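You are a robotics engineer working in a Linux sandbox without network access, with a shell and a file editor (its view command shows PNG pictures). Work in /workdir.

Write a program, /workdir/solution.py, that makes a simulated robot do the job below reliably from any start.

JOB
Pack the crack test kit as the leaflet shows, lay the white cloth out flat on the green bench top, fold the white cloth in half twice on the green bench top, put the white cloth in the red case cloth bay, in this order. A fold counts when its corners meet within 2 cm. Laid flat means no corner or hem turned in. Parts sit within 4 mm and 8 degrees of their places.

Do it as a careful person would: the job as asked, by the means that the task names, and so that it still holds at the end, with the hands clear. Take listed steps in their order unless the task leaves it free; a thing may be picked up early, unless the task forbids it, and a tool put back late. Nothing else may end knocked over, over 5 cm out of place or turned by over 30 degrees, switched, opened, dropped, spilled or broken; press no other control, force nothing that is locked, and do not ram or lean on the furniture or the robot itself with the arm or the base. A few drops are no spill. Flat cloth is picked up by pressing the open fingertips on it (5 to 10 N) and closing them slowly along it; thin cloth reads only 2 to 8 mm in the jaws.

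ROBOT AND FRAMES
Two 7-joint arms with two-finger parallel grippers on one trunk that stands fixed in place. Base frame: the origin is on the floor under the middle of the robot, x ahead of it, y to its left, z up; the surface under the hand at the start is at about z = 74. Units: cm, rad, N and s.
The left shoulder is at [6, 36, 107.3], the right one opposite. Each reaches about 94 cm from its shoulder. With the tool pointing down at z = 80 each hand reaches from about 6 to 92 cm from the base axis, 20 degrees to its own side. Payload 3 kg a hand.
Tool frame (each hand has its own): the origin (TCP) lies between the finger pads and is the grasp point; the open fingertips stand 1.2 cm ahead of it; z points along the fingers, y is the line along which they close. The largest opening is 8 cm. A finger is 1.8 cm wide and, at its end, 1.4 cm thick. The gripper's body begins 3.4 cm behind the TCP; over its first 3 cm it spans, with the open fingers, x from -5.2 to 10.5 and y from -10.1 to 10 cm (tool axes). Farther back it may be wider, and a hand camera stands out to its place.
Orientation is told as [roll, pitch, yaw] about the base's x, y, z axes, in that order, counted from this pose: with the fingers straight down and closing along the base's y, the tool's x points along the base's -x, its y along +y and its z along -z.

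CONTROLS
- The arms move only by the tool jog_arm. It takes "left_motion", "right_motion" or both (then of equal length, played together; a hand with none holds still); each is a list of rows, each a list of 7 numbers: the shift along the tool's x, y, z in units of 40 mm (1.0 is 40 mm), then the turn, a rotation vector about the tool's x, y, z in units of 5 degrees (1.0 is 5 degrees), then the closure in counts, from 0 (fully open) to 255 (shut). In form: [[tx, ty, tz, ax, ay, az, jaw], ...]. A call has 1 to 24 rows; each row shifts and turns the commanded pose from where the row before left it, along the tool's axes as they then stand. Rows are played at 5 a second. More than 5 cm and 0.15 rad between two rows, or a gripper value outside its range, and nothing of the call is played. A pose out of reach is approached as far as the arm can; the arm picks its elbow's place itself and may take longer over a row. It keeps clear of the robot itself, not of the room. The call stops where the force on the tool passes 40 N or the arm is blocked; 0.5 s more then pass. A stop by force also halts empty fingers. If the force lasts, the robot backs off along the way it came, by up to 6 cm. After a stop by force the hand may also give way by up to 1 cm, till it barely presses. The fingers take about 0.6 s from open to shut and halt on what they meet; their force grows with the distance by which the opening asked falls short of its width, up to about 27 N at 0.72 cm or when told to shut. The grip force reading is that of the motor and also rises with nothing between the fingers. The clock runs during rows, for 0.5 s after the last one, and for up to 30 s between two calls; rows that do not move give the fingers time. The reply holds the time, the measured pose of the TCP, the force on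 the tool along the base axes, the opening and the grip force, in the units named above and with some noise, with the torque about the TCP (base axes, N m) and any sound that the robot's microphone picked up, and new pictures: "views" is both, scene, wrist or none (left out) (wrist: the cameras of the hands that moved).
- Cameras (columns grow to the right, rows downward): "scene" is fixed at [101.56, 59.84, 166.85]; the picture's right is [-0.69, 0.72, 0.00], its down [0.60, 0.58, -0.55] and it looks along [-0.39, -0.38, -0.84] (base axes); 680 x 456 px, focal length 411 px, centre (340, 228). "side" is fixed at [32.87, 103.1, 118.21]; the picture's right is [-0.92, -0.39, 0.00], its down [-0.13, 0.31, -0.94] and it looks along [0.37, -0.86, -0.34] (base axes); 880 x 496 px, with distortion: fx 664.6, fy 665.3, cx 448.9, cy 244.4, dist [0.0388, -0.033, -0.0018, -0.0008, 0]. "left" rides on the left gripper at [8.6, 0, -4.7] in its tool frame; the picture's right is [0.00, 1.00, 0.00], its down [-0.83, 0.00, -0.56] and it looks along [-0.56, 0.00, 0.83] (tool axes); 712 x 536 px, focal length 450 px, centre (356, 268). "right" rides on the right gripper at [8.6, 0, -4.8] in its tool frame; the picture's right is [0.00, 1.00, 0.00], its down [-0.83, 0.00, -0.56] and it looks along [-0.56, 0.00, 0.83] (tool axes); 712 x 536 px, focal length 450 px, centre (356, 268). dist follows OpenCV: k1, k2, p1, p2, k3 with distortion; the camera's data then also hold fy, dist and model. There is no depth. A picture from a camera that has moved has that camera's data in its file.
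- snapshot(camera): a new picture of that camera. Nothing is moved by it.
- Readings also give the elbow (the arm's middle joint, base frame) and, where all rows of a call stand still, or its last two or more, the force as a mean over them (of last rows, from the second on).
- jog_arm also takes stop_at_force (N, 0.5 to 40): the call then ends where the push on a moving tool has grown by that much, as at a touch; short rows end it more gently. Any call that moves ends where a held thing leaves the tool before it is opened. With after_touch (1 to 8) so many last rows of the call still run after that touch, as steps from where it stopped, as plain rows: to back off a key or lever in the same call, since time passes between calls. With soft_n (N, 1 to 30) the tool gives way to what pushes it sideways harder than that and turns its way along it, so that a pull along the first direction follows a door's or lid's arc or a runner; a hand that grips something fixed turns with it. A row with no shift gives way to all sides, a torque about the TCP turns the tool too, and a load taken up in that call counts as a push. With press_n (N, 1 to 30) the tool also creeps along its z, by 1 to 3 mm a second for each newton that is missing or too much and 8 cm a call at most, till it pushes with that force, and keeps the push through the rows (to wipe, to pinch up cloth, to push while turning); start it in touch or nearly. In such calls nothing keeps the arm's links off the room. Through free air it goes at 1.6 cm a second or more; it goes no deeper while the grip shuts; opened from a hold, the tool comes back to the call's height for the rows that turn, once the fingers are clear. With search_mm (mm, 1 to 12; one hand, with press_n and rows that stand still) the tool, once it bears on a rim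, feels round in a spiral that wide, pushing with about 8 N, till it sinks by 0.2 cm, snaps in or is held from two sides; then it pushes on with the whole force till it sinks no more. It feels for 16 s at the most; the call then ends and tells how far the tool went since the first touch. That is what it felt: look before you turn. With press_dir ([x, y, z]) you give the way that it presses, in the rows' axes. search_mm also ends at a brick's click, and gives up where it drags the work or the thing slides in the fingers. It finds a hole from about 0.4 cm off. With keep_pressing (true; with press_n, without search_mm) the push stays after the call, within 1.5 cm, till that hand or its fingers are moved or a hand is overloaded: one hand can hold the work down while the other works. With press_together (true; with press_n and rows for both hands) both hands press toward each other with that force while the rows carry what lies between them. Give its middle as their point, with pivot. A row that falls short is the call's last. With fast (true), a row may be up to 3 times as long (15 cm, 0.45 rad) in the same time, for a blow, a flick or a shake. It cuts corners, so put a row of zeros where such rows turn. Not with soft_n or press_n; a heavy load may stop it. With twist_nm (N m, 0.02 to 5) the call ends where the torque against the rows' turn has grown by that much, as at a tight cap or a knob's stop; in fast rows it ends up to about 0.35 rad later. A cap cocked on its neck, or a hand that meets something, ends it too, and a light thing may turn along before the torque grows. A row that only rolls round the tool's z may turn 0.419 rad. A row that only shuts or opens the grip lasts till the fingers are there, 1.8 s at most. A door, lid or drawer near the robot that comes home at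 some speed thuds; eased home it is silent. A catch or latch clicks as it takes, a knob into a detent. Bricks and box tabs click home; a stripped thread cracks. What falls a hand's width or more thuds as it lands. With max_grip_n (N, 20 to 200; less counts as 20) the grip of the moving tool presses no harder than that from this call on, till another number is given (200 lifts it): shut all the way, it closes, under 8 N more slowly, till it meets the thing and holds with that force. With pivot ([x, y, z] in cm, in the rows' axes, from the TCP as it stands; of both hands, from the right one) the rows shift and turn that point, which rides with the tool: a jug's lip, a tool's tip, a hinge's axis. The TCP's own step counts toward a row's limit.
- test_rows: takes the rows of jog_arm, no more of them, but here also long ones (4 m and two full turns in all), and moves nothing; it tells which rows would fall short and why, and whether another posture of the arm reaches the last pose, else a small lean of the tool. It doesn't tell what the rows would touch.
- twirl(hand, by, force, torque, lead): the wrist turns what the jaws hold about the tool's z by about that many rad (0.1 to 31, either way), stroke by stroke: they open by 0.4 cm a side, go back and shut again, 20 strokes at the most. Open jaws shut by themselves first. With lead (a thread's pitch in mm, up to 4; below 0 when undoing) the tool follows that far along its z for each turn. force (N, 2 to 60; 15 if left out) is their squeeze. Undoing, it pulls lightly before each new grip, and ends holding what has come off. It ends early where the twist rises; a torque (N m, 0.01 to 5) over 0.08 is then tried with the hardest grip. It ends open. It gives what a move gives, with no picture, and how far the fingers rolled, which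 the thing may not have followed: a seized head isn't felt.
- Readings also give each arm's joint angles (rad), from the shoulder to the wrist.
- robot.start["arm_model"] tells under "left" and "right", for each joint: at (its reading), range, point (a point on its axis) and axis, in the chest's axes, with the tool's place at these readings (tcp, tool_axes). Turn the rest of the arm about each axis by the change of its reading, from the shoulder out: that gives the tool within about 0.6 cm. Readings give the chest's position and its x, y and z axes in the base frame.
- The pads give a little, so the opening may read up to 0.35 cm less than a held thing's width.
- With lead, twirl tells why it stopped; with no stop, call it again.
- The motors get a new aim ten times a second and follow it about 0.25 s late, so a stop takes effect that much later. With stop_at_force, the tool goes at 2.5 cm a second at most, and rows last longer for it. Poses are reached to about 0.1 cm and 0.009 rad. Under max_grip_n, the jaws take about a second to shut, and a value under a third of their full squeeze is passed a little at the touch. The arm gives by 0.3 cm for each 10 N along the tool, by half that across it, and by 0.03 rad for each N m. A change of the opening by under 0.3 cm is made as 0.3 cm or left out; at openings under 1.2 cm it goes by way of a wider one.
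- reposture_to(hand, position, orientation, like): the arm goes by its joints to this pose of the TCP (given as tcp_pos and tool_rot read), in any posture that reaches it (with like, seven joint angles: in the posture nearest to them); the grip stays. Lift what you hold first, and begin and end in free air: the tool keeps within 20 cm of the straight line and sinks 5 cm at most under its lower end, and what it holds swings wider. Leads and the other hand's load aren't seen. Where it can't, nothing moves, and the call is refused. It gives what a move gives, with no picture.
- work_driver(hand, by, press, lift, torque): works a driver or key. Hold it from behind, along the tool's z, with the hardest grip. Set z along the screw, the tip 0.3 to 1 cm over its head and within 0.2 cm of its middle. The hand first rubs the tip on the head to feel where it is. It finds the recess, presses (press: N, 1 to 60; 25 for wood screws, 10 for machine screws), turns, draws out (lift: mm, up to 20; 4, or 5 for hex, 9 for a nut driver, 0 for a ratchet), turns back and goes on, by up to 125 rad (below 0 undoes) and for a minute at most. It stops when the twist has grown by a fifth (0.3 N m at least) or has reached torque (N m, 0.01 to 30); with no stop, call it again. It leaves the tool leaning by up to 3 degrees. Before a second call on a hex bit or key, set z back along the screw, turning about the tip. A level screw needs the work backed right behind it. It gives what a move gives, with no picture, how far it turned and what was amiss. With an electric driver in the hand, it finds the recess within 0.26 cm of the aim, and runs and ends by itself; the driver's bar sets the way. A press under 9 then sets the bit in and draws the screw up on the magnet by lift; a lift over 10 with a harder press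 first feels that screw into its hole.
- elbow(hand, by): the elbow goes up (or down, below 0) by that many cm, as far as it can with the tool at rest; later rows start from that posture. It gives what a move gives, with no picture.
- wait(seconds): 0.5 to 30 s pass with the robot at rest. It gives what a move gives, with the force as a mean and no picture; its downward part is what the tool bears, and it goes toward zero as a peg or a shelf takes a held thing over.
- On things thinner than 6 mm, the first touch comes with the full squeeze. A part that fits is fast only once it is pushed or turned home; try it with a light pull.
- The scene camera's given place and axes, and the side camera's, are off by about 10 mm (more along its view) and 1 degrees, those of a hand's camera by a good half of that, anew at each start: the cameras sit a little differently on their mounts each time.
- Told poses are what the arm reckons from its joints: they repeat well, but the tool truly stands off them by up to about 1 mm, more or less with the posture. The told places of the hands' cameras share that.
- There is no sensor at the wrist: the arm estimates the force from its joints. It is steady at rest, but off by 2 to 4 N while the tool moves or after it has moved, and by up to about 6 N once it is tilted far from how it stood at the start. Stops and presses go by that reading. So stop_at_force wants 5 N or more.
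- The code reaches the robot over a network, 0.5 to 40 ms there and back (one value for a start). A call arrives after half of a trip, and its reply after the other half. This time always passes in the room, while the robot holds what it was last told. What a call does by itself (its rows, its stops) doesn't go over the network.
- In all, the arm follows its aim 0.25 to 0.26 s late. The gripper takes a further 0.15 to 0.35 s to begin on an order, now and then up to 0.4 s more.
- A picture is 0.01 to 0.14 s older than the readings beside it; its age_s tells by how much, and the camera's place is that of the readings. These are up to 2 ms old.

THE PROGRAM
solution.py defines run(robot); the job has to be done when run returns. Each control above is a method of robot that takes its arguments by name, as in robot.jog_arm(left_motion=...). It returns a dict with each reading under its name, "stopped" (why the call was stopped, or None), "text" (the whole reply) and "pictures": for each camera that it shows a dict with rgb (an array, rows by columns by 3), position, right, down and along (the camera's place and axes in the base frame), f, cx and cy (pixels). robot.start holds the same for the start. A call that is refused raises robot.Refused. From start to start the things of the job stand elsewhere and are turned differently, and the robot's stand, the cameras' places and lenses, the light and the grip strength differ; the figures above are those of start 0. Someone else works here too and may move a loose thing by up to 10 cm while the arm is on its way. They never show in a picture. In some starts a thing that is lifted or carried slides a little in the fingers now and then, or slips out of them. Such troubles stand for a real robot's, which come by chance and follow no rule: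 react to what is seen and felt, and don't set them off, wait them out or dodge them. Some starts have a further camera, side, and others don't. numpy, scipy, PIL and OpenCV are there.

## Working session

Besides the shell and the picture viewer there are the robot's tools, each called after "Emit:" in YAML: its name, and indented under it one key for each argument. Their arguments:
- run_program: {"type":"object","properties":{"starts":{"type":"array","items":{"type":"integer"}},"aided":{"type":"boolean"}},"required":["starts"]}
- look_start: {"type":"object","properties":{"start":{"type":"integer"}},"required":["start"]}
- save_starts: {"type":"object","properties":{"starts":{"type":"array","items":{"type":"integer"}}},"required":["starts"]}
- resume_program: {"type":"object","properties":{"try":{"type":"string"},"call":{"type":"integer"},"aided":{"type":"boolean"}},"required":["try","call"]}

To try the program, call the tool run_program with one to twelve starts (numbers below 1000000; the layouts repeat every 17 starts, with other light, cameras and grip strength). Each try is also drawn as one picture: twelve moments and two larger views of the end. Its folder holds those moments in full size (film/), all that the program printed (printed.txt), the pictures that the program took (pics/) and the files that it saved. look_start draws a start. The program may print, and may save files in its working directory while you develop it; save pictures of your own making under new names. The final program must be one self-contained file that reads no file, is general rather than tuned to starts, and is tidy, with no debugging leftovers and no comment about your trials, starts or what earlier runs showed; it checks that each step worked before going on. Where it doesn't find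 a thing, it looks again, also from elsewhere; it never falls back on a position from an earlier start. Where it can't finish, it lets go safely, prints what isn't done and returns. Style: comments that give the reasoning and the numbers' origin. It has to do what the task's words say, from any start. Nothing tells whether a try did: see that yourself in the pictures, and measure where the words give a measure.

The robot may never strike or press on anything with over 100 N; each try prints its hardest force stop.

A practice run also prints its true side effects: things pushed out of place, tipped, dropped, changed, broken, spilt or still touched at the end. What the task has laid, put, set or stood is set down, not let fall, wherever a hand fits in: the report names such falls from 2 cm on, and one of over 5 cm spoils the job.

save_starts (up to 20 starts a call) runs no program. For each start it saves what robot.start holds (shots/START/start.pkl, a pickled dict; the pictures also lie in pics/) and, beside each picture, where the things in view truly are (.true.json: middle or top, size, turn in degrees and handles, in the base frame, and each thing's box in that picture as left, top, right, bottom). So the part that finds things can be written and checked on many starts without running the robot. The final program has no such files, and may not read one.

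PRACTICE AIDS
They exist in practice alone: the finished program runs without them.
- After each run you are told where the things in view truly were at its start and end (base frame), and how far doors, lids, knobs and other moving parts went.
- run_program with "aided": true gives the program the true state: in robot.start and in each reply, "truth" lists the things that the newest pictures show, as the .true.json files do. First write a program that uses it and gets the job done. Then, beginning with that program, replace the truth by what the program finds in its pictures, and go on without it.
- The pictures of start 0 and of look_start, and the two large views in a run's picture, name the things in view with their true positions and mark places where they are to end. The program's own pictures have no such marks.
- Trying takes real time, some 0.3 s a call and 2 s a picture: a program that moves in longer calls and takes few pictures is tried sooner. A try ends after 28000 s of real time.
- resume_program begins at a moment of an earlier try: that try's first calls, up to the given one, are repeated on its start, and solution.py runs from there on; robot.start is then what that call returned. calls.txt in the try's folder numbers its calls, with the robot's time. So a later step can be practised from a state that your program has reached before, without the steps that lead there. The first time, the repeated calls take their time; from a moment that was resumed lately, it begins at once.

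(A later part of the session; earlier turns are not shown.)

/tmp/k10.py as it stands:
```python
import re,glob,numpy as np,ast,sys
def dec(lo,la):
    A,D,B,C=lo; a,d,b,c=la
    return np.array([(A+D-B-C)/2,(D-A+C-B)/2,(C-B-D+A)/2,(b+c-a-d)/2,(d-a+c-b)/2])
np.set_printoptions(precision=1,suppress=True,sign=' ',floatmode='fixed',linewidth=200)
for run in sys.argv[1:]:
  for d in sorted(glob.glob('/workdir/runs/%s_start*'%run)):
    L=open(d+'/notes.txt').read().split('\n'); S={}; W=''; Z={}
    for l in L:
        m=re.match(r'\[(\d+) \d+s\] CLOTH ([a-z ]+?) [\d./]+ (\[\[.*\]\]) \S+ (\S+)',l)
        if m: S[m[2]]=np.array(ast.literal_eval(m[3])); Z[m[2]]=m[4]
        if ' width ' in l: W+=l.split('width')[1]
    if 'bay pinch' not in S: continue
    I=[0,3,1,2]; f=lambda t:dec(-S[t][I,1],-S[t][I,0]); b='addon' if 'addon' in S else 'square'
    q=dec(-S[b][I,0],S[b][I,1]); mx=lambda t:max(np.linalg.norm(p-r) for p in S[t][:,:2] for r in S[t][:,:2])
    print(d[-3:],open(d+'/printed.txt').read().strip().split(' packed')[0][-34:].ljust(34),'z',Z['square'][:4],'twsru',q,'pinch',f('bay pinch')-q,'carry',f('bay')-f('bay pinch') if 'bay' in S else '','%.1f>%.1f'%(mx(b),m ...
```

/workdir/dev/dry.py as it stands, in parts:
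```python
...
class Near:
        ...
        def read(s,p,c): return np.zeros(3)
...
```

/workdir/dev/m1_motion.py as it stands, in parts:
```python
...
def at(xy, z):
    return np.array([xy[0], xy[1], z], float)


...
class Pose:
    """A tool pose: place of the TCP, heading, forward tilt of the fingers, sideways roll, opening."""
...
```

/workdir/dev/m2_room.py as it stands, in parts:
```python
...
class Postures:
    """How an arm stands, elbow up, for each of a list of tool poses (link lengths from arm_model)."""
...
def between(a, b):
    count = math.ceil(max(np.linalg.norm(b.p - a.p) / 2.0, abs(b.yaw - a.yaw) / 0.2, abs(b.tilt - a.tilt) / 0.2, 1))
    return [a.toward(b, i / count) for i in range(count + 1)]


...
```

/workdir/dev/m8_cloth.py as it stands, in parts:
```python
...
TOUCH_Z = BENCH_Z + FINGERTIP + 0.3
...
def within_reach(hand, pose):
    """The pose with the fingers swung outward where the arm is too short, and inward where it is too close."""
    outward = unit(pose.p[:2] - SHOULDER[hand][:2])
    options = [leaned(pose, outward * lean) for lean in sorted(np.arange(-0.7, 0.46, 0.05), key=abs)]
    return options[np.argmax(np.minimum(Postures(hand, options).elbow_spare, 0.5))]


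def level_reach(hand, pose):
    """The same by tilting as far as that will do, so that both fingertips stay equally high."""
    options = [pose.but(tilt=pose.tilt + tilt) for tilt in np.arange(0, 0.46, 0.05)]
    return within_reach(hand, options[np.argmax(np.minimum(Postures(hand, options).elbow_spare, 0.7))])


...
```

```bash
cd /workdir && cat > /tmp/c3.py <<'E'
__name__='x'
exec(open('/workdir/dev/o5.py').read())
for x,y in ((54,-24),(54,-40),(54,-10),(49,-24),(49,-40),(49,0),(49,-55)):
  for side in (1,-1):
    q=level_reach('right',Pose(at((x,y),TOUCH_Z),side*math.pi/4)); print(x,y,side,'%.1f tilt %.2f roll %.2f'%(Postures('right',[q]).spare[0],q.tilt,q.roll),end=' | ')
  print()
for e,cy in ((24.2,35),(29.2,20),(44.2,35),(34.2,40)):
    way=[within_reach('right',Pose(at((e+x,cy+y),z))) for x,y,z in ((22, -38, 124), (20, -84, TOUCH_Z + 2))]
    print(e,cy,Postures('right',between(*way)).spare.min(),[(round(q.tilt,2),round(q.roll,2)) for q in way])
E
python3 /tmp/c3.py
```

```text
54 -24 1 5.7 tilt 0.00 roll -0.00 | 54 -24 -1 5.7 tilt -0.00 roll 0.00 | 
54 -40 1 5.5 tilt 0.00 roll -0.00 | 54 -40 -1 5.5 tilt 0.00 roll 0.00 | 
54 -10 1 6.7 tilt 0.00 roll -0.00 | 54 -10 -1 6.2 tilt -0.00 roll 0.00 | 
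49 -24 1 4.8 tilt 0.00 roll -0.00 | 49 -24 -1 4.8 tilt -0.00 roll 0.00 | 
49 -40 1 4.6 tilt 0.00 roll -0.00 | 49 -40 -1 4.6 tilt 0.00 roll 0.00 | 
49 0 1 7.0 tilt 0.00 roll -0.00 | 49 0 -1 4.2 tilt -0.00 roll 0.00 | 
49 -55 1 5.3 tilt -0.00 roll -0.00 | 49 -55 -1 5.3 tilt 0.00 roll 0.00 | 
24.2 35 2.969831220250118 [(np.float64(0.0), np.float64(0.0)), (np.float64(0.0), np.float64(-0.0))]
29.2 20 6.466197287503866 [(np.float64(0.0), np.float64(0.0)), (np.float64(0.0), np.float64(-0.0))]
44.2 35 0.7239975645536134 [(np.float64(0.0), np.float64(0.0)), (np.float64(0.0), np.float64(-0.0))]
34.2 40 5.481058638218997 [(np.float64(0.0), np.float64(0.0)), (np.float64(0.0), np.float64(-0.0))]
```

Emit:
run_program:
  starts: [215,216,217,218,219,220,221,222,223,224,225,226]
  aided: true

```text
start 215: the program ran to its end; ended at 671 s after 338 calls; force stops 0; side effects: kit cloth is still touched; picture: runs/072_start215/film.png
truly, at the start (base frame, cm): blue cleaner can middle [53.0, -1.3, 81.5], turned 112.0 degrees; red dye can middle [74.9, -15.7, 81.5], turned 174.0 degrees; white developer can middle [67.5, -6.1, 81.5], turned 19.0 degrees; inspection torch middle [44.6, -13.0, 79.6], turned 113.0 degrees; stand magnifier middle [54.1, -12.1, 76.3], turned 167.0 degrees; brass block brush middle [75.2, -3.6, 76.0], turned 17.0 degrees; white cloth middle [65.3, -37.2, 74.6], its own corners [[54.1, -34.5, 74.2], [44.9, -49.4, 74.2], [77.9, -43.1, 74.1], [86.2, -23.5, 74.1]], 54% lying open; green bench top top [70.5, -10.0, 74.0], turned -90.0 degrees; red case cloth bay top [55.9, 23.8, 74.4], turned -90.0 degrees; red case middle [60.5, 20.0, 76.4], turned -90.0 degrees; test kit leaflet middle [91.0, 25.3, 87.3], turned -92.0 degrees
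truly, at the end (base frame, cm): blue cleaner can middle [72.5, 30.5, 81.9], turned 113.0 degrees; red dye can middle [72.4, 21.0, 81.9], turned -140.0 degrees; white developer can middle [72.6, 11.4, 81.9], turned 18.0 degrees; inspection torch middle [64.7, 8.7, 80.0], turned 147.0 degrees; stand magnifier middle [58.5, 8.5, 76.7], turned 165.0 degrees; brass block brush middle [49.6, 8.6, 76.4], turned -90.0 degrees; white cloth middle [60.2, -44.1, 75.1], its own corners [[59.3, -69.5, 74.4], [65.8, -38.2, 75.1], [60.7, -19.8, 74.1], [55.4, -39.4, 74.1]], 38% lying open; green bench top top [70.5, -10.0, 74.0], turned -90.0 degrees; red case cloth bay top [55.9, 23.8, 74.4], turned -90.0 degrees
5.4 packed 246 S flat 1.0 strip 0.1/0.3 U0.33/0.74 square 1.4 U0.00 U0.00 U0.00 shaken RuntimeError: cap

start 216: the program ran to its end; ended at 673 s after 335 calls; force stops 0; side effects: kit cloth is still touched; picture: runs/072_start216/film.png
truly, at the start (base frame, cm): blue cleaner can middle [54.0, -1.4, 81.5], turned -66.0 degrees; red dye can middle [54.6, 13.9, 81.5], turned -123.0 degrees; white developer can middle [75.8, 12.4, 81.5], turned -15.0 degrees; inspection torch middle [85.8, 9.1, 79.6], turned 121.0 degrees; stand magnifier middle [64.3, 3.7, 76.3], turned -21.0 degrees; brass block brush middle [55.1, 5.8, 76.0], turned 104.0 degrees; white cloth middle [61.6, -25.0, 74.6], its own corners [[50.8, -21.2, 74.2], [40.0, -35.1, 74.1], [73.5, -32.0, 74.1], [83.8, -13.5, 74.1]], 54% lying open; green bench top top [70.5, 5.0, 74.0], turned -90.0 degrees; red case cloth bay top [55.9, 38.8, 74.4], turned -90.0 degrees; red case middle [60.5, 35.0, 76.4], turned -90.0 degrees
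truly, at the end (base frame, cm): blue cleaner can middle [72.6, 45.4, 81.9], turned -56.0 degrees; red dye can middle [72.5, 35.9, 81.9], turned -120.0 degrees; white developer can middle [72.6, 26.4, 81.9], turned -14.0 degrees; inspection torch middle [64.8, 23.6, 80.0], turned 121.0 degrees; stand magnifier middle [58.5, 23.6, 76.7], turned -21.0 degrees; brass block brush middle [49.7, 23.7, 76.4], turned 90.0 degrees; white cloth middle [60.3, -27.4, 80.6], its own corners [[56.1, -8.1, 74.1], [67.5, -26.8, 74.1], [64.8, -29.3, 86.1], [56.1, -24.4, 74.4]], 22% lying open; green bench top top [70.5, 5.0, 74.0], turned -90.0 degrees; red case cloth bay top [55.9, 38.8, 74.4], turned -90.0 degrees
4.4 packed 217 S flat 0.98 strip 0.9/0.9 U0.57/0.64 square 3.4 U0.00 shaken shaken U0.00/0.18 U0.00 RuntimeError: cap

start 217: the program ran to its end; ended at 672 s after 362 calls; force stops 4, the hardest at 40 N; side effects: none; picture: runs/072_start217/film.png
truly, at the start (base frame, cm): blue cleaner can middle [36.2, -4.9, 81.5], turned -161.0 degrees; red dye can middle [50.0, -5.0, 81.5], turned 68.0 degrees; white developer can middle [77.5, -0.8, 81.5], turned -74.0 degrees; inspection torch middle [65.8, -2.4, 79.6], turned -8.0 degrees; stand magnifier middle [69.4, -14.0, 76.3], turned -15.0 degrees; brass block brush middle [49.4, -16.4, 76.0], turned 116.0 degrees; white cloth middle [50.4, -37.6, 74.6], its own corners [[39.1, -35.7, 74.2], [31.2, -51.5, 74.1], [63.5, -42.4, 74.1], [70.1, -22.2, 74.1]], 54% lying open; green bench top top [60.5, -10.0, 74.0], turned -90.0 degrees; red case cloth bay top [45.9, 23.8, 74.4], turned -90.0 degrees; red case middle [50.5, 20.0, 76.4], turned -90.0 degrees; test kit leaflet middle [79.3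, 27.2, 87.3], turned -89.0 degrees
truly, at the end (base frame, cm): blue cleaner can middle [62.5, 30.4, 81.9], turned -161.0 degrees; red dye can middle [62.5, 20.9, 81.9], turned 68.0 degrees; white developer can middle [62.6, 11.4, 81.9], turned -62.0 degrees; inspection torch middle [54.8, 8.6, 80.0], turned -7.0 degrees; stand magnifier middle [48.6, 8.6, 76.7], turned -46.0 degrees; brass block brush middle [39.6, 8.6, 76.4], turned 90.0 degrees; white cloth middle [42.2, -22.1, 75.0], its own corners [[42.8, -18.5, 75.1], [43.7, -46.3, 74.2], [56.1, -25.3, 74.1], [40.7, -7.6, 75.0]], 50% lying open; green bench top top [60.5, -10.0, 74.0], turned -90.0 degrees; red case cloth bay top [45.9, 23.8, 74.4], turned -90.0 degrees
strip5.4 packed 311 S flat 1.0 strip 0.4/0.2 U0.00 shaken U0.00/0.00 RuntimeError: cap

start 218: the program ran to its end; ended at 672 s after 325 calls; force stops 0; side effects: kit cloth is still touched; picture: runs/072_start218/film.png
truly, at the start (base frame, cm): blue cleaner can middle [47.8, 9.8, 81.5], turned -33.0 degrees; red dye can middle [28.6, -4.8, 81.5], turned 111.0 degrees; white developer can middle [57.6, 8.9, 81.5], turned 161.0 degrees; inspection torch middle [46.4, -5.0, 79.6], turned -57.0 degrees; stand magnifier middle [31.2, 6.5, 76.3], turned 35.0 degrees; brass block brush middle [38.3, 2.7, 76.0], turned -9.0 degrees; white cloth middle [51.3, -22.9, 74.6], its own corners [[40.0, -21.6, 74.2], [32.4, -37.3, 74.1], [64.5, -27.2, 74.1], [70.5, -6.8, 74.1]], 54% lying open; green bench top top [55.5, 5.0, 74.0], turned -90.0 degrees; red case cloth bay top [40.9, 38.8, 74.4], turned -90.0 degrees; red case middle [45.5, 35.0, 76.4], turned -90.0 degrees; test kit leaflet middle [74.3, 44.5,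 87.3], turned -91.0 degrees
truly, at the end (base frame, cm): blue cleaner can middle [57.5, 45.4, 81.9], turned -35.0 degrees; red dye can middle [57.5, 35.9, 81.9], turned 111.0 degrees; white developer can middle [57.6, 26.5, 81.9], turned 161.0 degrees; inspection torch middle [49.8, 23.7, 80.0], turned -34.0 degrees; stand magnifier middle [43.6, 23.6, 76.7], turned 23.0 degrees; brass block brush middle [34.6, 23.7, 76.5], turned 90.0 degrees; white cloth middle [37.9, -14.1, 102.8], its own corners [[38.2, -22.7, 109.1], [39.1, -13.4, 87.2], [37.0, 9.2, 110.7], [37.4, -18.2, 85.9]], 15% lying open; green bench top top [55.5, 5.0, 74.0], turned -90.0 degrees; red case cloth bay top [40.9, 38.8, 74.4], turned -90.0 degrees
5.4 packed 216 U0.22/0.00 S flat 1.0 strip 0.6/0.8 square 2.6 U0.00 U0.00 shaken U0.00 shaken RuntimeError: cap

start 219: the program ran to its end; ended at 675 s after 339 calls; force stops 0; side effects: kit cloth is still touched; picture: runs/072_start219/film.png
truly, at the start (base frame, cm): blue cleaner can middle [51.5, 18.0, 81.5], turned -11.0 degrees; red dye can middle [56.6, 4.2, 81.5], turned 56.0 degrees; white developer can middle [76.7, 16.5, 81.5], turned 130.0 degrees; inspection torch middle [65.5, 19.1, 79.6], turned 94.0 degrees; stand magnifier middle [48.1, 8.2, 76.3], turned 114.0 degrees; brass block brush middle [70.7, 7.7, 76.0], turned -67.0 degrees; white cloth middle [60.2, -17.9, 74.6], its own corners [[48.9, -16.2, 74.2], [41.0, -32.0, 74.1], [73.3, -22.6, 74.1], [79.7, -2.3, 74.1]], 53% lying open; green bench top top [65.5, 10.0, 74.0], turned -90.0 degrees; red case cloth bay top [50.9, 43.8, 74.4], turned -90.0 degrees; red case middle [55.5, 40.0, 76.4], turned -90.0 degrees; test kit leaflet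 middle [84.2, 51.2, 87.3], turned -92.0 degrees
truly, at the end (base frame, cm): blue cleaner can middle [67.6, 50.5, 81.9], turned -7.0 degrees; red dye can middle [67.5, 40.9, 81.9], turned 57.0 degrees; white developer can middle [67.6, 31.4, 81.9], turned 130.0 degrees; inspection torch middle [59.8, 28.7, 80.0], turned 95.0 degrees; stand magnifier middle [53.6, 28.6, 76.7], turned 110.0 degrees; brass block brush middle [44.7, 28.7, 76.4], turned -90.0 degrees; white cloth middle [54.0, -2.4, 74.2], its own corners [[78.7, 3.9, 74.1], [49.3, -4.8, 74.1], [32.0, -1.2, 69.6], [56.1, -20.8, 74.0]], 71% lying open; green bench top top [65.5, 10.0, 74.0], turned -90.0 degrees; red case cloth bay top [50.9, 43.8, 74.4], turned -90.0 degrees; red case middle [55.5, 40.0, 76.4], turned -90.0 degrees
square4.4 packed 248 S flat 1.0 strip 0.2/0.4 square 2.0 U0.00 shaken S U0.00/0.23 RuntimeError: cap

start 220: the program ran to its end; ended at 670 s after 313 calls; force stops 1, the hardest at 45 N; side effects: kit cloth is still touched; picture: runs/072_start220/film.png
truly, at the start (base frame, cm): blue cleaner can middle [46.8, -1.9, 81.5], turned 161.0 degrees; red dye can middle [62.2, 6.4, 81.5], turned 62.0 degrees; white developer can middle [79.2, -1.1, 81.5], turned -156.0 degrees; inspection torch middle [54.9, -10.1, 79.6], turned 177.0 degrees; stand magnifier middle [70.6, -8.3, 76.3], turned -158.0 degrees; brass block brush middle [73.1, 8.8, 76.0], turned -126.0 degrees; white cloth middle [63.9, -31.1, 74.6], its own corners [[52.7, -28.3, 74.2], [43.5, -43.4, 74.1], [76.5, -37.0, 74.1], [84.8, -17.4, 74.1]], 54% lying open; green bench top top [70.5, 0.0, 74.0], turned -90.0 degrees; red case cloth bay top [55.9, 33.8, 74.4], turned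 -90.0 degrees; red case middle [60.5, 30.0, 76.4], turned -90.0 degrees
truly, at the end (base frame, cm): blue cleaner can middle [72.6, 40.5, 81.9], turned 161.0 degrees; red dye can middle [72.5, 30.9, 81.9], turned 62.0 degrees; white developer can middle [72.5, 21.4, 81.9], turned -156.0 degrees; inspection torch middle [64.6, 18.6, 80.0], turned -167.0 degrees; stand magnifier middle [58.5, 18.6, 76.7], turned -135.0 degrees; brass block brush middle [49.7, 18.6, 76.4], turned -90.0 degrees; white cloth middle [50.7, -8.7, 78.1], its own corners [[37.6, -27.6, 71.7], [60.0, -22.4, 84.8], [55.6, 9.8, 80.7], [38.7, 1.6, 68.1]], 52% lying open; green bench top top [70.5, 0.0, 74.0], turned -90.0 degrees; red case cloth bay top [55.9, 33.8, 74.4], turned -90.0 degrees; red case middle [60.5, 30.0, 76.4], turned -90.0 degrees
4.4 packed 260 S flat 1.0 strip 0.3/0.3 square 1.8 U0.00 shaken shaken RuntimeError: cap

start 221: the program ran to its end; ended at 671 s after 343 calls; force stops 0; side effects: kit cloth is still touched; picture: runs/072_start221/film.png
truly, at the start (base frame, cm): blue cleaner can middle [62.3, -3.9, 81.5], turned 177.0 degrees; red dye can middle [53.9, 6.2, 81.5], turned 50.0 degrees; white developer can middle [69.1, 4.5, 81.5], turned 162.0 degrees; inspection torch middle [83.4, 5.4, 79.6], turned -112.0 degrees; stand magnifier middle [79.1, 14.3, 76.3], turned 12.0 degrees; brass block brush middle [61.7, 12.3, 76.0], turned 2.0 degrees; white cloth middle [64.5, -20.3, 74.6], its own corners [[53.1, -20.0, 74.2], [47.1, -36.6, 74.1], [78.0, -23.4, 74.1], [82.1, -2.6, 74.1]], 54% lying open; green bench top top [70.5, 5.0, 74.0], turned -90.0 degrees; red case cloth bay top [55.9, 38.8, 74.4], turned -90.0 degrees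; red case middle [60.5, 35.0, 76.4], turned -90.0 degrees
truly, at the end (base frame, cm): blue cleaner can middle [72.5, 45.4, 81.9], turned 177.0 degrees; red dye can middle [72.5, 35.9, 81.9], turned 50.0 degrees; white developer can middle [72.6, 26.4, 81.9], turned 162.0 degrees; inspection torch middle [64.7, 23.6, 80.0], turned -112.0 degrees; stand magnifier middle [58.5, 23.5, 76.7], turned -69.0 degrees; brass block brush middle [49.6, 23.5, 76.5], turned -90.0 degrees; white cloth middle [64.2, 3.8, 74.7], its own corners [[68.8, -17.2, 74.1], [82.8, -3.2, 74.1], [68.4, 17.3, 74.1], [39.4, 5.5, 74.1]], 56% lying open; green bench top top [70.5, 5.0, 74.0], turned -90.0 degrees; red case cloth bay top [55.9, 38.8, 74.4], turned -90.0 degrees; red case middle [60.5, 35.0, 76.4], turned -90.0 degrees
strip5.4 packed 231 S flat 0.98 strip 0.2/0.4 shaken S RuntimeError: cap

start 222: the program ran to its end; ended at 671 s after 333 calls; force stops 0; side effects: none; picture: runs/072_start222/film.png
truly, at the start (base frame, cm): blue cleaner can middle [44.2, 1.9, 81.5], turned -177.0 degrees; red dye can middle [59.7, -5.0, 81.5], turned -22.0 degrees; white developer can middle [68.3, -8.5, 81.5], turned -19.0 degrees; inspection torch middle [53.0, -16.0, 79.6], turned 59.0 degrees; stand magnifier middle [66.2, 4.3, 76.3], turned -122.0 degrees; brass block brush middle [40.2, -16.1, 76.0], turned -31.0 degrees; white cloth middle [55.8, -35.0, 74.6], its own corners [[45.0, -31.4, 74.2], [34.5, -45.6, 74.1], [67.9, -41.7, 74.1], [77.8, -23.0, 74.1]], 54% lying open; green bench top top [65.5, -5.0, 74.0], turned -90.0 degrees; red case cloth bay top [50.9, 28.8, 74.4], turned -90.0 degrees; red case middle [55.5, 25.0, 76.4], turned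 -90.0 degrees; test kit leaflet middle [84.6, 33.9, 87.3], turned -90.0 degrees
truly, at the end (base frame, cm): blue cleaner can middle [67.6, 35.5, 81.9], turned -177.0 degrees; red dye can middle [67.5, 26.0, 81.9], turned -23.0 degrees; white developer can middle [67.5, 16.4, 81.9], turned -19.0 degrees; inspection torch middle [59.7, 13.5, 80.0], turned 83.0 degrees; stand magnifier middle [53.4, 13.6, 76.7], turned 39.0 degrees; brass block brush middle [44.7, 13.7, 76.4], turned 89.0 degrees; white cloth middle [49.6, -31.0, 74.3], its own corners [[46.3, -52.0, 74.2], [65.6, -21.9, 74.4], [66.6, -20.4, 74.1], [45.4, -47.7, 74.1]], 50% lying open; green bench top top [65.5, -5.0, 74.0], turned -90.0 degrees; red case cloth bay top [50.9, 28.8, 74.4], turned -90.0 degrees
re5.4 packed 245 S flat 0.99 strip 0.3/0.2 U0.34/0.43 square 1.4 U0.00 shaken U0.24/0.00 RuntimeError: cap

start 223: the program ran to its end; ended at 673 s after 321 calls; force stops 0; side effects: kit cloth is still touched; picture: runs/072_start223/film.png
truly, at the start (base frame, cm): blue cleaner can middle [62.7, -0.9, 81.5], turned 39.0 degrees; red dye can middle [53.6, 5.8, 81.5], turned -50.0 degrees; white developer can middle [44.2, 0.7, 81.5], turned -156.0 degrees; inspection torch middle [71.4, 9.2, 79.6], turned 99.0 degrees; stand magnifier middle [55.2, -7.4, 76.3], turned -77.0 degrees; brass block brush middle [42.8, -10.8, 76.0], turned -20.0 degrees; white cloth middle [60.1, -25.0, 74.6], its own corners [[48.9, -22.8, 74.2], [40.4, -38.3, 74.1], [73.2, -30.1, 74.1], [80.2, -10.2, 74.1]], 54% lying open; green bench top top [65.5, 0.0, 74.0], turned -90.0 degrees; red case cloth bay top [50.9, 33.8, 74.4], turned -90.0 degrees; red case middle [55.5,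 30.0, 76.4], turned -90.0 degrees
truly, at the end (base frame, cm): blue cleaner can middle [67.6, 40.4, 81.9], turned 40.0 degrees; red dye can middle [67.6, 30.9, 81.9], turned -73.0 degrees; white developer can middle [67.6, 21.4, 81.9], turned -158.0 degrees; inspection torch middle [59.8, 18.7, 80.0], turned 110.0 degrees; stand magnifier middle [53.4, 18.7, 76.7], turned -77.0 degrees; brass block brush middle [44.6, 18.6, 76.5], turned 90.0 degrees; white cloth middle [60.0, -15.9, 74.1], its own corners [[42.4, 0.4, 74.1], [42.6, -36.6, 74.1], [75.6, -29.5, 74.1], [76.0, 5.3, 74.5]], 89% lying open; green bench top top [65.5, 0.0, 74.0], turned -90.0 degrees; red case cloth bay top [50.9, 33.8, 74.4], turned -90.0 degrees; red case middle [55.5, 30.0, 76.4], turned -90.0 degrees; test kit leaflet middle [87.2, 33.4, 87.3], turned -90.0 degrees
square5.4 packed 213 Smm U0.23/0.00 Smm S RuntimeError: cap

start 224: the program ran to its end; ended at 546 s after 266 calls; force stops 0; side effects: none; picture: runs/072_start224/film.png
truly, at the start (base frame, cm): blue cleaner can middle [37.2, -11.1, 81.5], turned 73.0 degrees; red dye can middle [57.2, -3.4, 81.5], turned 30.0 degrees; white developer can middle [56.6, -12.1, 81.5], turned -7.0 degrees; inspection torch middle [71.7, -6.1, 79.6], turned 84.0 degrees; stand magnifier middle [49.1, -3.9, 76.3], turned -22.0 degrees; brass block brush middle [43.0, -17.3, 76.0], turned -88.0 degrees; white cloth middle [51.9, -35.9, 74.6], its own corners [[40.6, -33.9, 74.2], [32.3, -49.5, 74.1], [64.8, -41.0, 74.1], [71.9, -21.0, 74.1]], 54% lying open; red case cloth bay top [45.9, 23.8, 74.4], turned -90.0 degrees; test kit leaflet middle [79.0, 28.4, 87.3], turned -90.0 degrees; red case middle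 [50.5, 20.0, 76.4], turned -90.0 degrees
truly, at the end (base frame, cm): blue cleaner can middle [62.5, 30.5, 81.9], turned 73.0 degrees; red dye can middle [62.6, 20.9, 81.9], turned 30.0 degrees; white developer can middle [62.5, 11.4, 81.9], turned -7.0 degrees; inspection torch middle [54.7, 8.7, 80.0], turned 95.0 degrees; stand magnifier middle [48.5, 8.5, 76.7], turned -10.0 degrees; brass block brush middle [39.7, 8.6, 76.4], turned -90.0 degrees; white cloth middle [45.9, 24.8, 74.9], its own corners [[54.9, 15.8, 74.8], [53.6, 14.7, 74.5], [53.9, 15.8, 74.6], [54.5, 15.7, 74.7]], 25% lying open; green bench top top [60.5, -10.0, 74.0], turned -90.0 degrees; red case cloth bay top [45.9, 23.8, 74.4], turned -90.0 degrees
4.4 packed 236 S flat 0.99 strip 0.2/0.3 square 1.0 U0.91 bay 1.7 t546

start 225: the program ran to its end; ended at 673 s after 320 calls; force stops 1, the hardest at 40 N; side effects: none; picture: runs/072_start225/film.png
truly, at the start (base frame, cm): blue cleaner can middle [42.8, -0.1, 81.5], turned 172.0 degrees; red dye can middle [51.5, 7.1, 81.5], turned 2.0 degrees; white developer can middle [62.9, 5.4, 81.5], turned 22.0 degrees; inspection torch middle [75.2, 5.0, 79.6], turned -5.0 degrees; stand magnifier middle [64.2, -1.6, 76.3], turned -1.0 degrees; brass block brush middle [52.8, -4.5, 76.0], turned -30.0 degrees; white cloth middle [62.6, -30.4, 74.6], its own corners [[51.7, -26.7, 74.2], [41.2, -40.9, 74.1], [74.6, -37.3, 74.1], [84.5, -18.4, 74.1]], 54% lying open; green bench top top [65.5, 0.0, 74.0], turned -90.0 degrees; red case cloth bay top [50.9, 33.8, 74.4], turned -90.0 degrees; red case middle [55.5, 30.0, 76.4], turned -90.0 degrees; test kit leaflet middle [86.5, 30.5, 87.3], turned -93.0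 degrees
truly, at the end (base frame, cm): blue cleaner can middle [67.6, 40.5, 81.9], turned 172.0 degrees; red dye can middle [67.5, 31.0, 81.9], turned 2.0 degrees; white developer can middle [67.5, 21.5, 81.9], turned 22.0 degrees; inspection torch middle [59.8, 18.7, 80.0], turned -6.0 degrees; stand magnifier middle [53.5, 18.6, 76.7], turned -1.0 degrees; brass block brush middle [44.6, 18.7, 76.4], turned -90.0 degrees; white cloth middle [56.1, -8.8, 74.4], its own corners [[48.3, 1.6, 74.1], [48.3, 0.7, 74.1], [45.0, -1.2, 74.1], [48.0, 0.1, 74.1]], 29% lying open; green bench top top [65.5, 0.0, 74.0], turned -90.0 degrees; red case cloth bay top [50.9, 33.8, 74.4], turned -90.0 degrees; red case middle [55.5, 30.0, 76.4], turned -90.0 degrees
strip4.4 packed 207 S flat 0.99 strip 0.4/0.1 shaken U0.00/0.00 U0.00/0.00 S flat 0.99 strip 37.3/36.4 RuntimeError: cap

start 226: the program ran to its end; ended at 670 s after 343 calls; force stops 2, the hardest at 40 N; side effects: kit cloth is still touched; picture: runs/072_start226/film.png
truly, at the start (base frame, cm): blue cleaner can middle [61.9, 8.2, 81.5], turned 164.0 degrees; red dye can middle [66.8, -1.0, 81.5], turned 25.0 degrees; white developer can middle [44.6, 1.7, 81.5], turned 43.0 degrees; inspection torch middle [54.7, 10.8, 79.6], turned -81.0 degrees; stand magnifier middle [38.5, 15.0, 76.3], turned -17.0 degrees; brass block brush middle [46.7, 11.2, 76.0], turned 71.0 degrees; white cloth middle [59.8, -27.9, 74.6], its own corners [[48.9, -24.7, 74.2], [38.7, -38.7, 74.1], [72.0, -34.5, 74.1], [81.5, -15.5, 74.1]], 53% lying open; green bench top top [65.5, 5.0, 74.0], turned -90.0 degrees; red case cloth bay top [50.9, 38.8, 74.4], turned -90.0 degrees; red case middle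 [55.5, 35.0, 76.4], turned -90.0 degrees; test kit leaflet middle [85.0, 34.4, 87.3], turned -89.0 degrees
truly, at the end (base frame, cm): blue cleaner can middle [67.6, 45.5, 81.9], turned 164.0 degrees; red dye can middle [67.6, 36.0, 81.9], turned 25.0 degrees; white developer can middle [67.6, 26.6, 81.9], turned 39.0 degrees; inspection torch middle [59.7, 23.7, 80.0], turned -73.0 degrees; stand magnifier middle [53.4, 23.6, 76.7], turned -121.0 degrees; brass block brush middle [44.7, 23.7, 76.5], turned 90.0 degrees; white cloth middle [47.6, -2.9, 74.6], its own corners [[56.2, -10.9, 74.6], [57.3, -10.8, 74.1], [56.7, -12.7, 74.2], [55.1, -12.2, 74.3]], 26% lying open; green bench top top [65.5, 5.0, 74.0], turned -90.0 degrees; red case cloth bay top [50.9, 38.8, 74.4], turned -90.0 degrees; red case middle [55.5, 35.0, 76.4], turned -90.0 degrees
re4.4 packed 325 S flat 0.99 strip 0.1/0.3 U0.34/0.46 square 3.1 U0.19 U0.27 U0.23 RuntimeError: cap
```

```bash
cd /workdir; python3 /tmp/k8.py 072;  python3 /tmp/k9.py 072; python3 /tmp/k10.py 072; for d in runs/072_start*; do echo -n "${d: -3} "; grep -A0 -E "Sheet.misfit|CLOTH (strip|square|bay) [0-9]" $d/notes.txt | sed -E 's/^\[[0-9]+ [0-9]+s\] //; s/\[\[.*//; s/Sheet.misfit +-> //; s/CLOTH //' | tr '\n' ' ' | sed 's/.*strip \([0-9]\.\)/strip \1/' | cut -c1-200; echo; done; grep -h "40 N" runs/072_start*/notes.txt | cut -c1-150
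```

```text
072 215 aim [ 0.38 -0.08] ins [ 7.28  6.96] U-T pinched [-0.77  0.25] hang [ 0.10  0.40] strip [ 0.10  0.20] y [-0.10  0.20]  0.22 0.22 x60
072 216 aim [ 0.29  0.29] ins [ 7.07  6.81] U-T pinched [-0.68 -0.08] hang [-0.10  0.40] strip [-0.90  0.40] y [ 0.10  0.80]  0.21 0.19 x59
072 217 aim [ 0.48  0.33] ins [ 7.17  7.00] U-T pinched [-0.75 -0.25] hang [ 0.00  0.20] strip [ 0.20  0.00] y [-0.40  0.20]  0.22 0.22 x51
072 218 aim [ 0.31 -0.16] ins [ 7.76  6.62] U-T pinched [-0.53  0.32] hang [ 0.30  1.20] strip [-0.20  0.60] y [ 0.60  0.60]  0.20 0.20 x52
072 219 aim [ 0.55  0.32] ins [ 7.42  6.75] U-T pinched [-0.77 -0.01] hang [-0.20  0.50] strip [ 0.20  0.30] y [-0.10  0.30]  0.20 0.20 x56
072 220 aim [ 0.41  0.23] ins [ 7.37  6.81] U-T pinched [-0.71 -0.16] hang [ 0.30  0.20] strip [-0.10  0.00] y [ 0.30  0.30]  0.20 0.20 x60
072 221 aim [ 0.44  0.14] ins [ 7.59  6.53] U-T pinched [-0.87  0.03] hang [ 0.10  0.60] strip [ 0.20  0.10] y [-0.10  0.40]  0.20 0.20 x60
072 222 aim [ 0.49  0.10] ins [ 7.14  6.82] U-T pinched [-0.77 -0.19] hang [ 0.10  0.20] strip [ 0.30  0.10] y [ 0.00  0.20]  0.20 0.22 x55
072 224 aim [ 0.40  0.06] ins [ 7.18  6.93] U-T pinched [-0.49 -0.32] hang [-0.10  0.50] strip [ 0.20  0.10] y [-0.10  0.30]  0.21 0.21 x51
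072 225 aim [ 0.30  0.26] ins [ 7.34  6.89] U-T pinched [-0.50 -0.62] hang [ 0.10  0.10] strip [ 0.20 -0.10] y [-0.30  0.10]  0.21 0.21 x55
072 226 aim [ 0.37  0.19] ins [ 7.13  7.01] U-T pinched [-1.24  0.23] hang [ 0.10  0.50] strip [-0.10  0.10] y [ 0.00  0.30]  0.23 0.19 x55
215 5.4                                                =(0.08, thickest)): skew 0.28 
     before t-0.55 w-0.06 s-0.25 r 0.00 u 0.21/-0.19 | hang t-0.80 w 0.30 s-0.60 r 1.25 u 1.00/ 0.10 | sq t 0.10 w 0.20 s-0.20 r 1.00 u 0.70/ 0.10 max 1.4
216 4.4                                                 0.34 0.44 skew 0.24 
     before t-0.65 w 0.80 s-1.30 r 0.00 u 2.39/-0.40 | hang t 0.65 w 1.25 s-1.45 r 0.30 u 2.80/-0.40 | sq t 1.50 w 1.00 s-1.30 r-0.10 u 2.50/-0.30 max 3.4
218 5.4                                                 0.36 0.41 skew 0.06 
     before t 0.17 w 0.06 s-0.75 r-0.00 u 0.28/-0.52 | hang t-0.30 w 0.90 s-1.20 r-0.55 u 1.60/-0.90 | sq t 0.40 w 1.00 s-1.00 r-0.35 u 1.60/-0.50 max 2.6
219 square4.4                                           0.39 0.47 skew-0.03 
     before t 0.19 w-0.09 s-0.20 r 0.00 u 0.10/-0.31 | hang t-0.70 w 0.40 s-0.50 r 1.50 u 0.80/-0.40 | sq t-0.20 w 0.30 s-0.20 r 1.60 u 0.40/-0.40 max 2.0
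220 4.4                                                 0.36 0.41 skew 0.00 
     before t 0.26 w 0.00 s-0.40 r-0.00 u 0.18/-0.02 | hang t-0.80 w 0.30 s-0.40 r 1.20 u 1.60/-0.40 | sq t 0.15 w 0.15 s-0.15 r 1.15 u 1.00/-0.30 max 1.8
222 re5.4                                               0.35 0.46 skew 0.63 
     before t-0.53 w 0.06 s-0.36 r-0.00 u 0.18/-0.02 | hang t-0.60 w 0.40 s-0.60 r 1.25 u 0.70/-0.20 | sq t 0.10 w 0.20 s-0.20 r 1.15 u 0.40/-0.10 max 1.4
224 4.4                                                 0.32 0.49 skew 0.13 
     before t 0.11 w-0.10 s-0.20 r-0.00 u-0.10/-0.11 | hang t-0.90 w 0.50 s-0.80 r 0.80 u 1.00/-0.40 | sq t 0.15 w 0.25 s-0.15 r 0.70 u 0.40/-0.20 max 1.0
226 re4.4                                              =(0.27, thickest)): skew-0.14 
     before t-0.93 w 0.50 s 0.30 r 0.00 u 0.50/ 0.19 | hang t 0.10 w 1.10 s 0.60 r-1.35 u 0.90/ 0.40 | sq t 1.10 w 1.20 s 0.80 r-1.40 u 0.90/ 0.50 max 3.1
224 4.4                                z 76.2 twsru [ 0.2  0.2 -0.2  0.7  0.1] pinch [-0.6 -0.1 -0.2  0.1  0.1] carry [-0.1 -0.6 -0.3  0.2 -0.1] 1.0>1.7  0.42
215 strip 0.1/0.3  (0.31 0.81 0.63) -- square 1.4  (0.27 1.57 0.78) -- (26.98 11.08 4.39) 

216 strip 0.9/0.9  (0.40 0.70 0.74) -- square 3.4  (0.06 2.56 2.66) -- (25.43 7.35 4.37) -- (21.24 42.76 21.41) -- (21.10 26.05 22.32) 

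217 strip 0.4/0.2  (0.14 1.08 0.72) -- (15.48 14.91 17.72) -- (14.81 2.03 9.59) -- (14.81 2.11 9.68) -- (14.37 2.02 10.45) -- (12.95 3.12 10.78) -- (12.67 2.77 11.10) 

218 strip 0.6/0.8  (0.47 0.81 0.69) -- square 2.6  (-0.02 1.64 1.58) -- (17.36 11.09 2.81) -- (23.11 11.02 5.69) 

219 strip 0.2/0.4  (0.08 0.70 0.65) -- square 2.0  (0.35 2.31 1.02) -- (28.47 1.29 4.15) -- (11.16 4.33 7.35) -- (14.13 0.96 7.56) -- (12.67 0.36 9.18) -- (12.83 2.72 9.01) -- (12.94 4.57 10.54) 

220 strip 0.3/0.3  (-0.02 0.41 0.50) -- square 1.8  (0.81 2.20 1.55) -- (19.85 14.45 5.75) -- (19.83 -1.66 8.26) -- (18.98 -1.83 8.66) 

221 strip 0.2/0.4  (0.07 0.91 0.69) -- (20.89 15.79 6.45) -- (23.56 2.88 3.30) -- (23.30 4.43 4.62) -- (22.79 5.76 5.84) -- (24.07 5.99 5.71) -- (24.87 4.62 4.19) -- (20.85 4.69 4.82) -- (18.38 4.92 5.19)

222 strip 0.3/0.2  (0.11 0.79 0.63) -- square 1.4  (0.11 1.85 0.67) -- (23.21 -1.12 2.15) -- (22.50 -0.51 3.04) -- (21.21 0.59 1.06) -- (19.51 1.18 0.66) 

223 (16.52 3.64 4.23) -- (16.71 3.09 4.12) -- (0.33 0.45 1.16) -- (2.28 0.03 0.86) -- (2.31 0.15 0.80) -- (0.56 0.43 1.64) -- (1.42 0.66 0.47) -- (3.50 -0.33 2.23) -- (2.79 -0.05 0.65) -- (2.50 0.32 0.71)

224 strip 0.2/0.3  (0.32 0.79 0.64) -- square 1.0  (-0.11 0.83 0.70) -- bay 1.7  (0.26 1.23 1.22) 

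225 strip 0.4/0.1  (0.38 0.90 0.78) -- (34.35 38.27 26.26) -- (14.69 0.64 7.44) -- (13.74 0.38 6.95) -- (14.57 1.20 7.17) -- (0.53 0.70 0.60) -- strip 37.3/36.4  (0.06 0.88 0.60) 

226 strip 0.1/0.3  (-0.01 0.60 0.63) -- square 3.1  (-0.08 1.10 1.09) 

[331 598s] STOP stopped in row 5 (right hand): the force on the tool passed its limit at 40 N (the readings are from after the stop); the commanded po
[343 627s] STOP stopped in row 4 (right hand): the force on the tool passed its limit at 40 N (the readings are from after the stop); the commanded po
[357 659s] STOP stopped in row 5 (right hand): the force on the tool passed its limit at 40 N (the readings are from after the stop); the commanded po
[358 659s] STOP stopped in row 1 (right hand): the force on the tool passed its limit at 40 N (the readings are from after the stop); the commanded po
[235 462s] STOP stopped in row 1 (right hand): the force on the tool passed its limit at 40 N (the readings are from after the stop); the commanded po
[318 620s] STOP stopped in row 3 (left hand): the force on the tool passed its limit at 40 N (the readings are from after the stop); the commanded pos
[342 669s] STOP stopped in row 3 (left hand): the force on the tool passed its limit at 40 N (the readings are from after the stop); the commanded pos
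```

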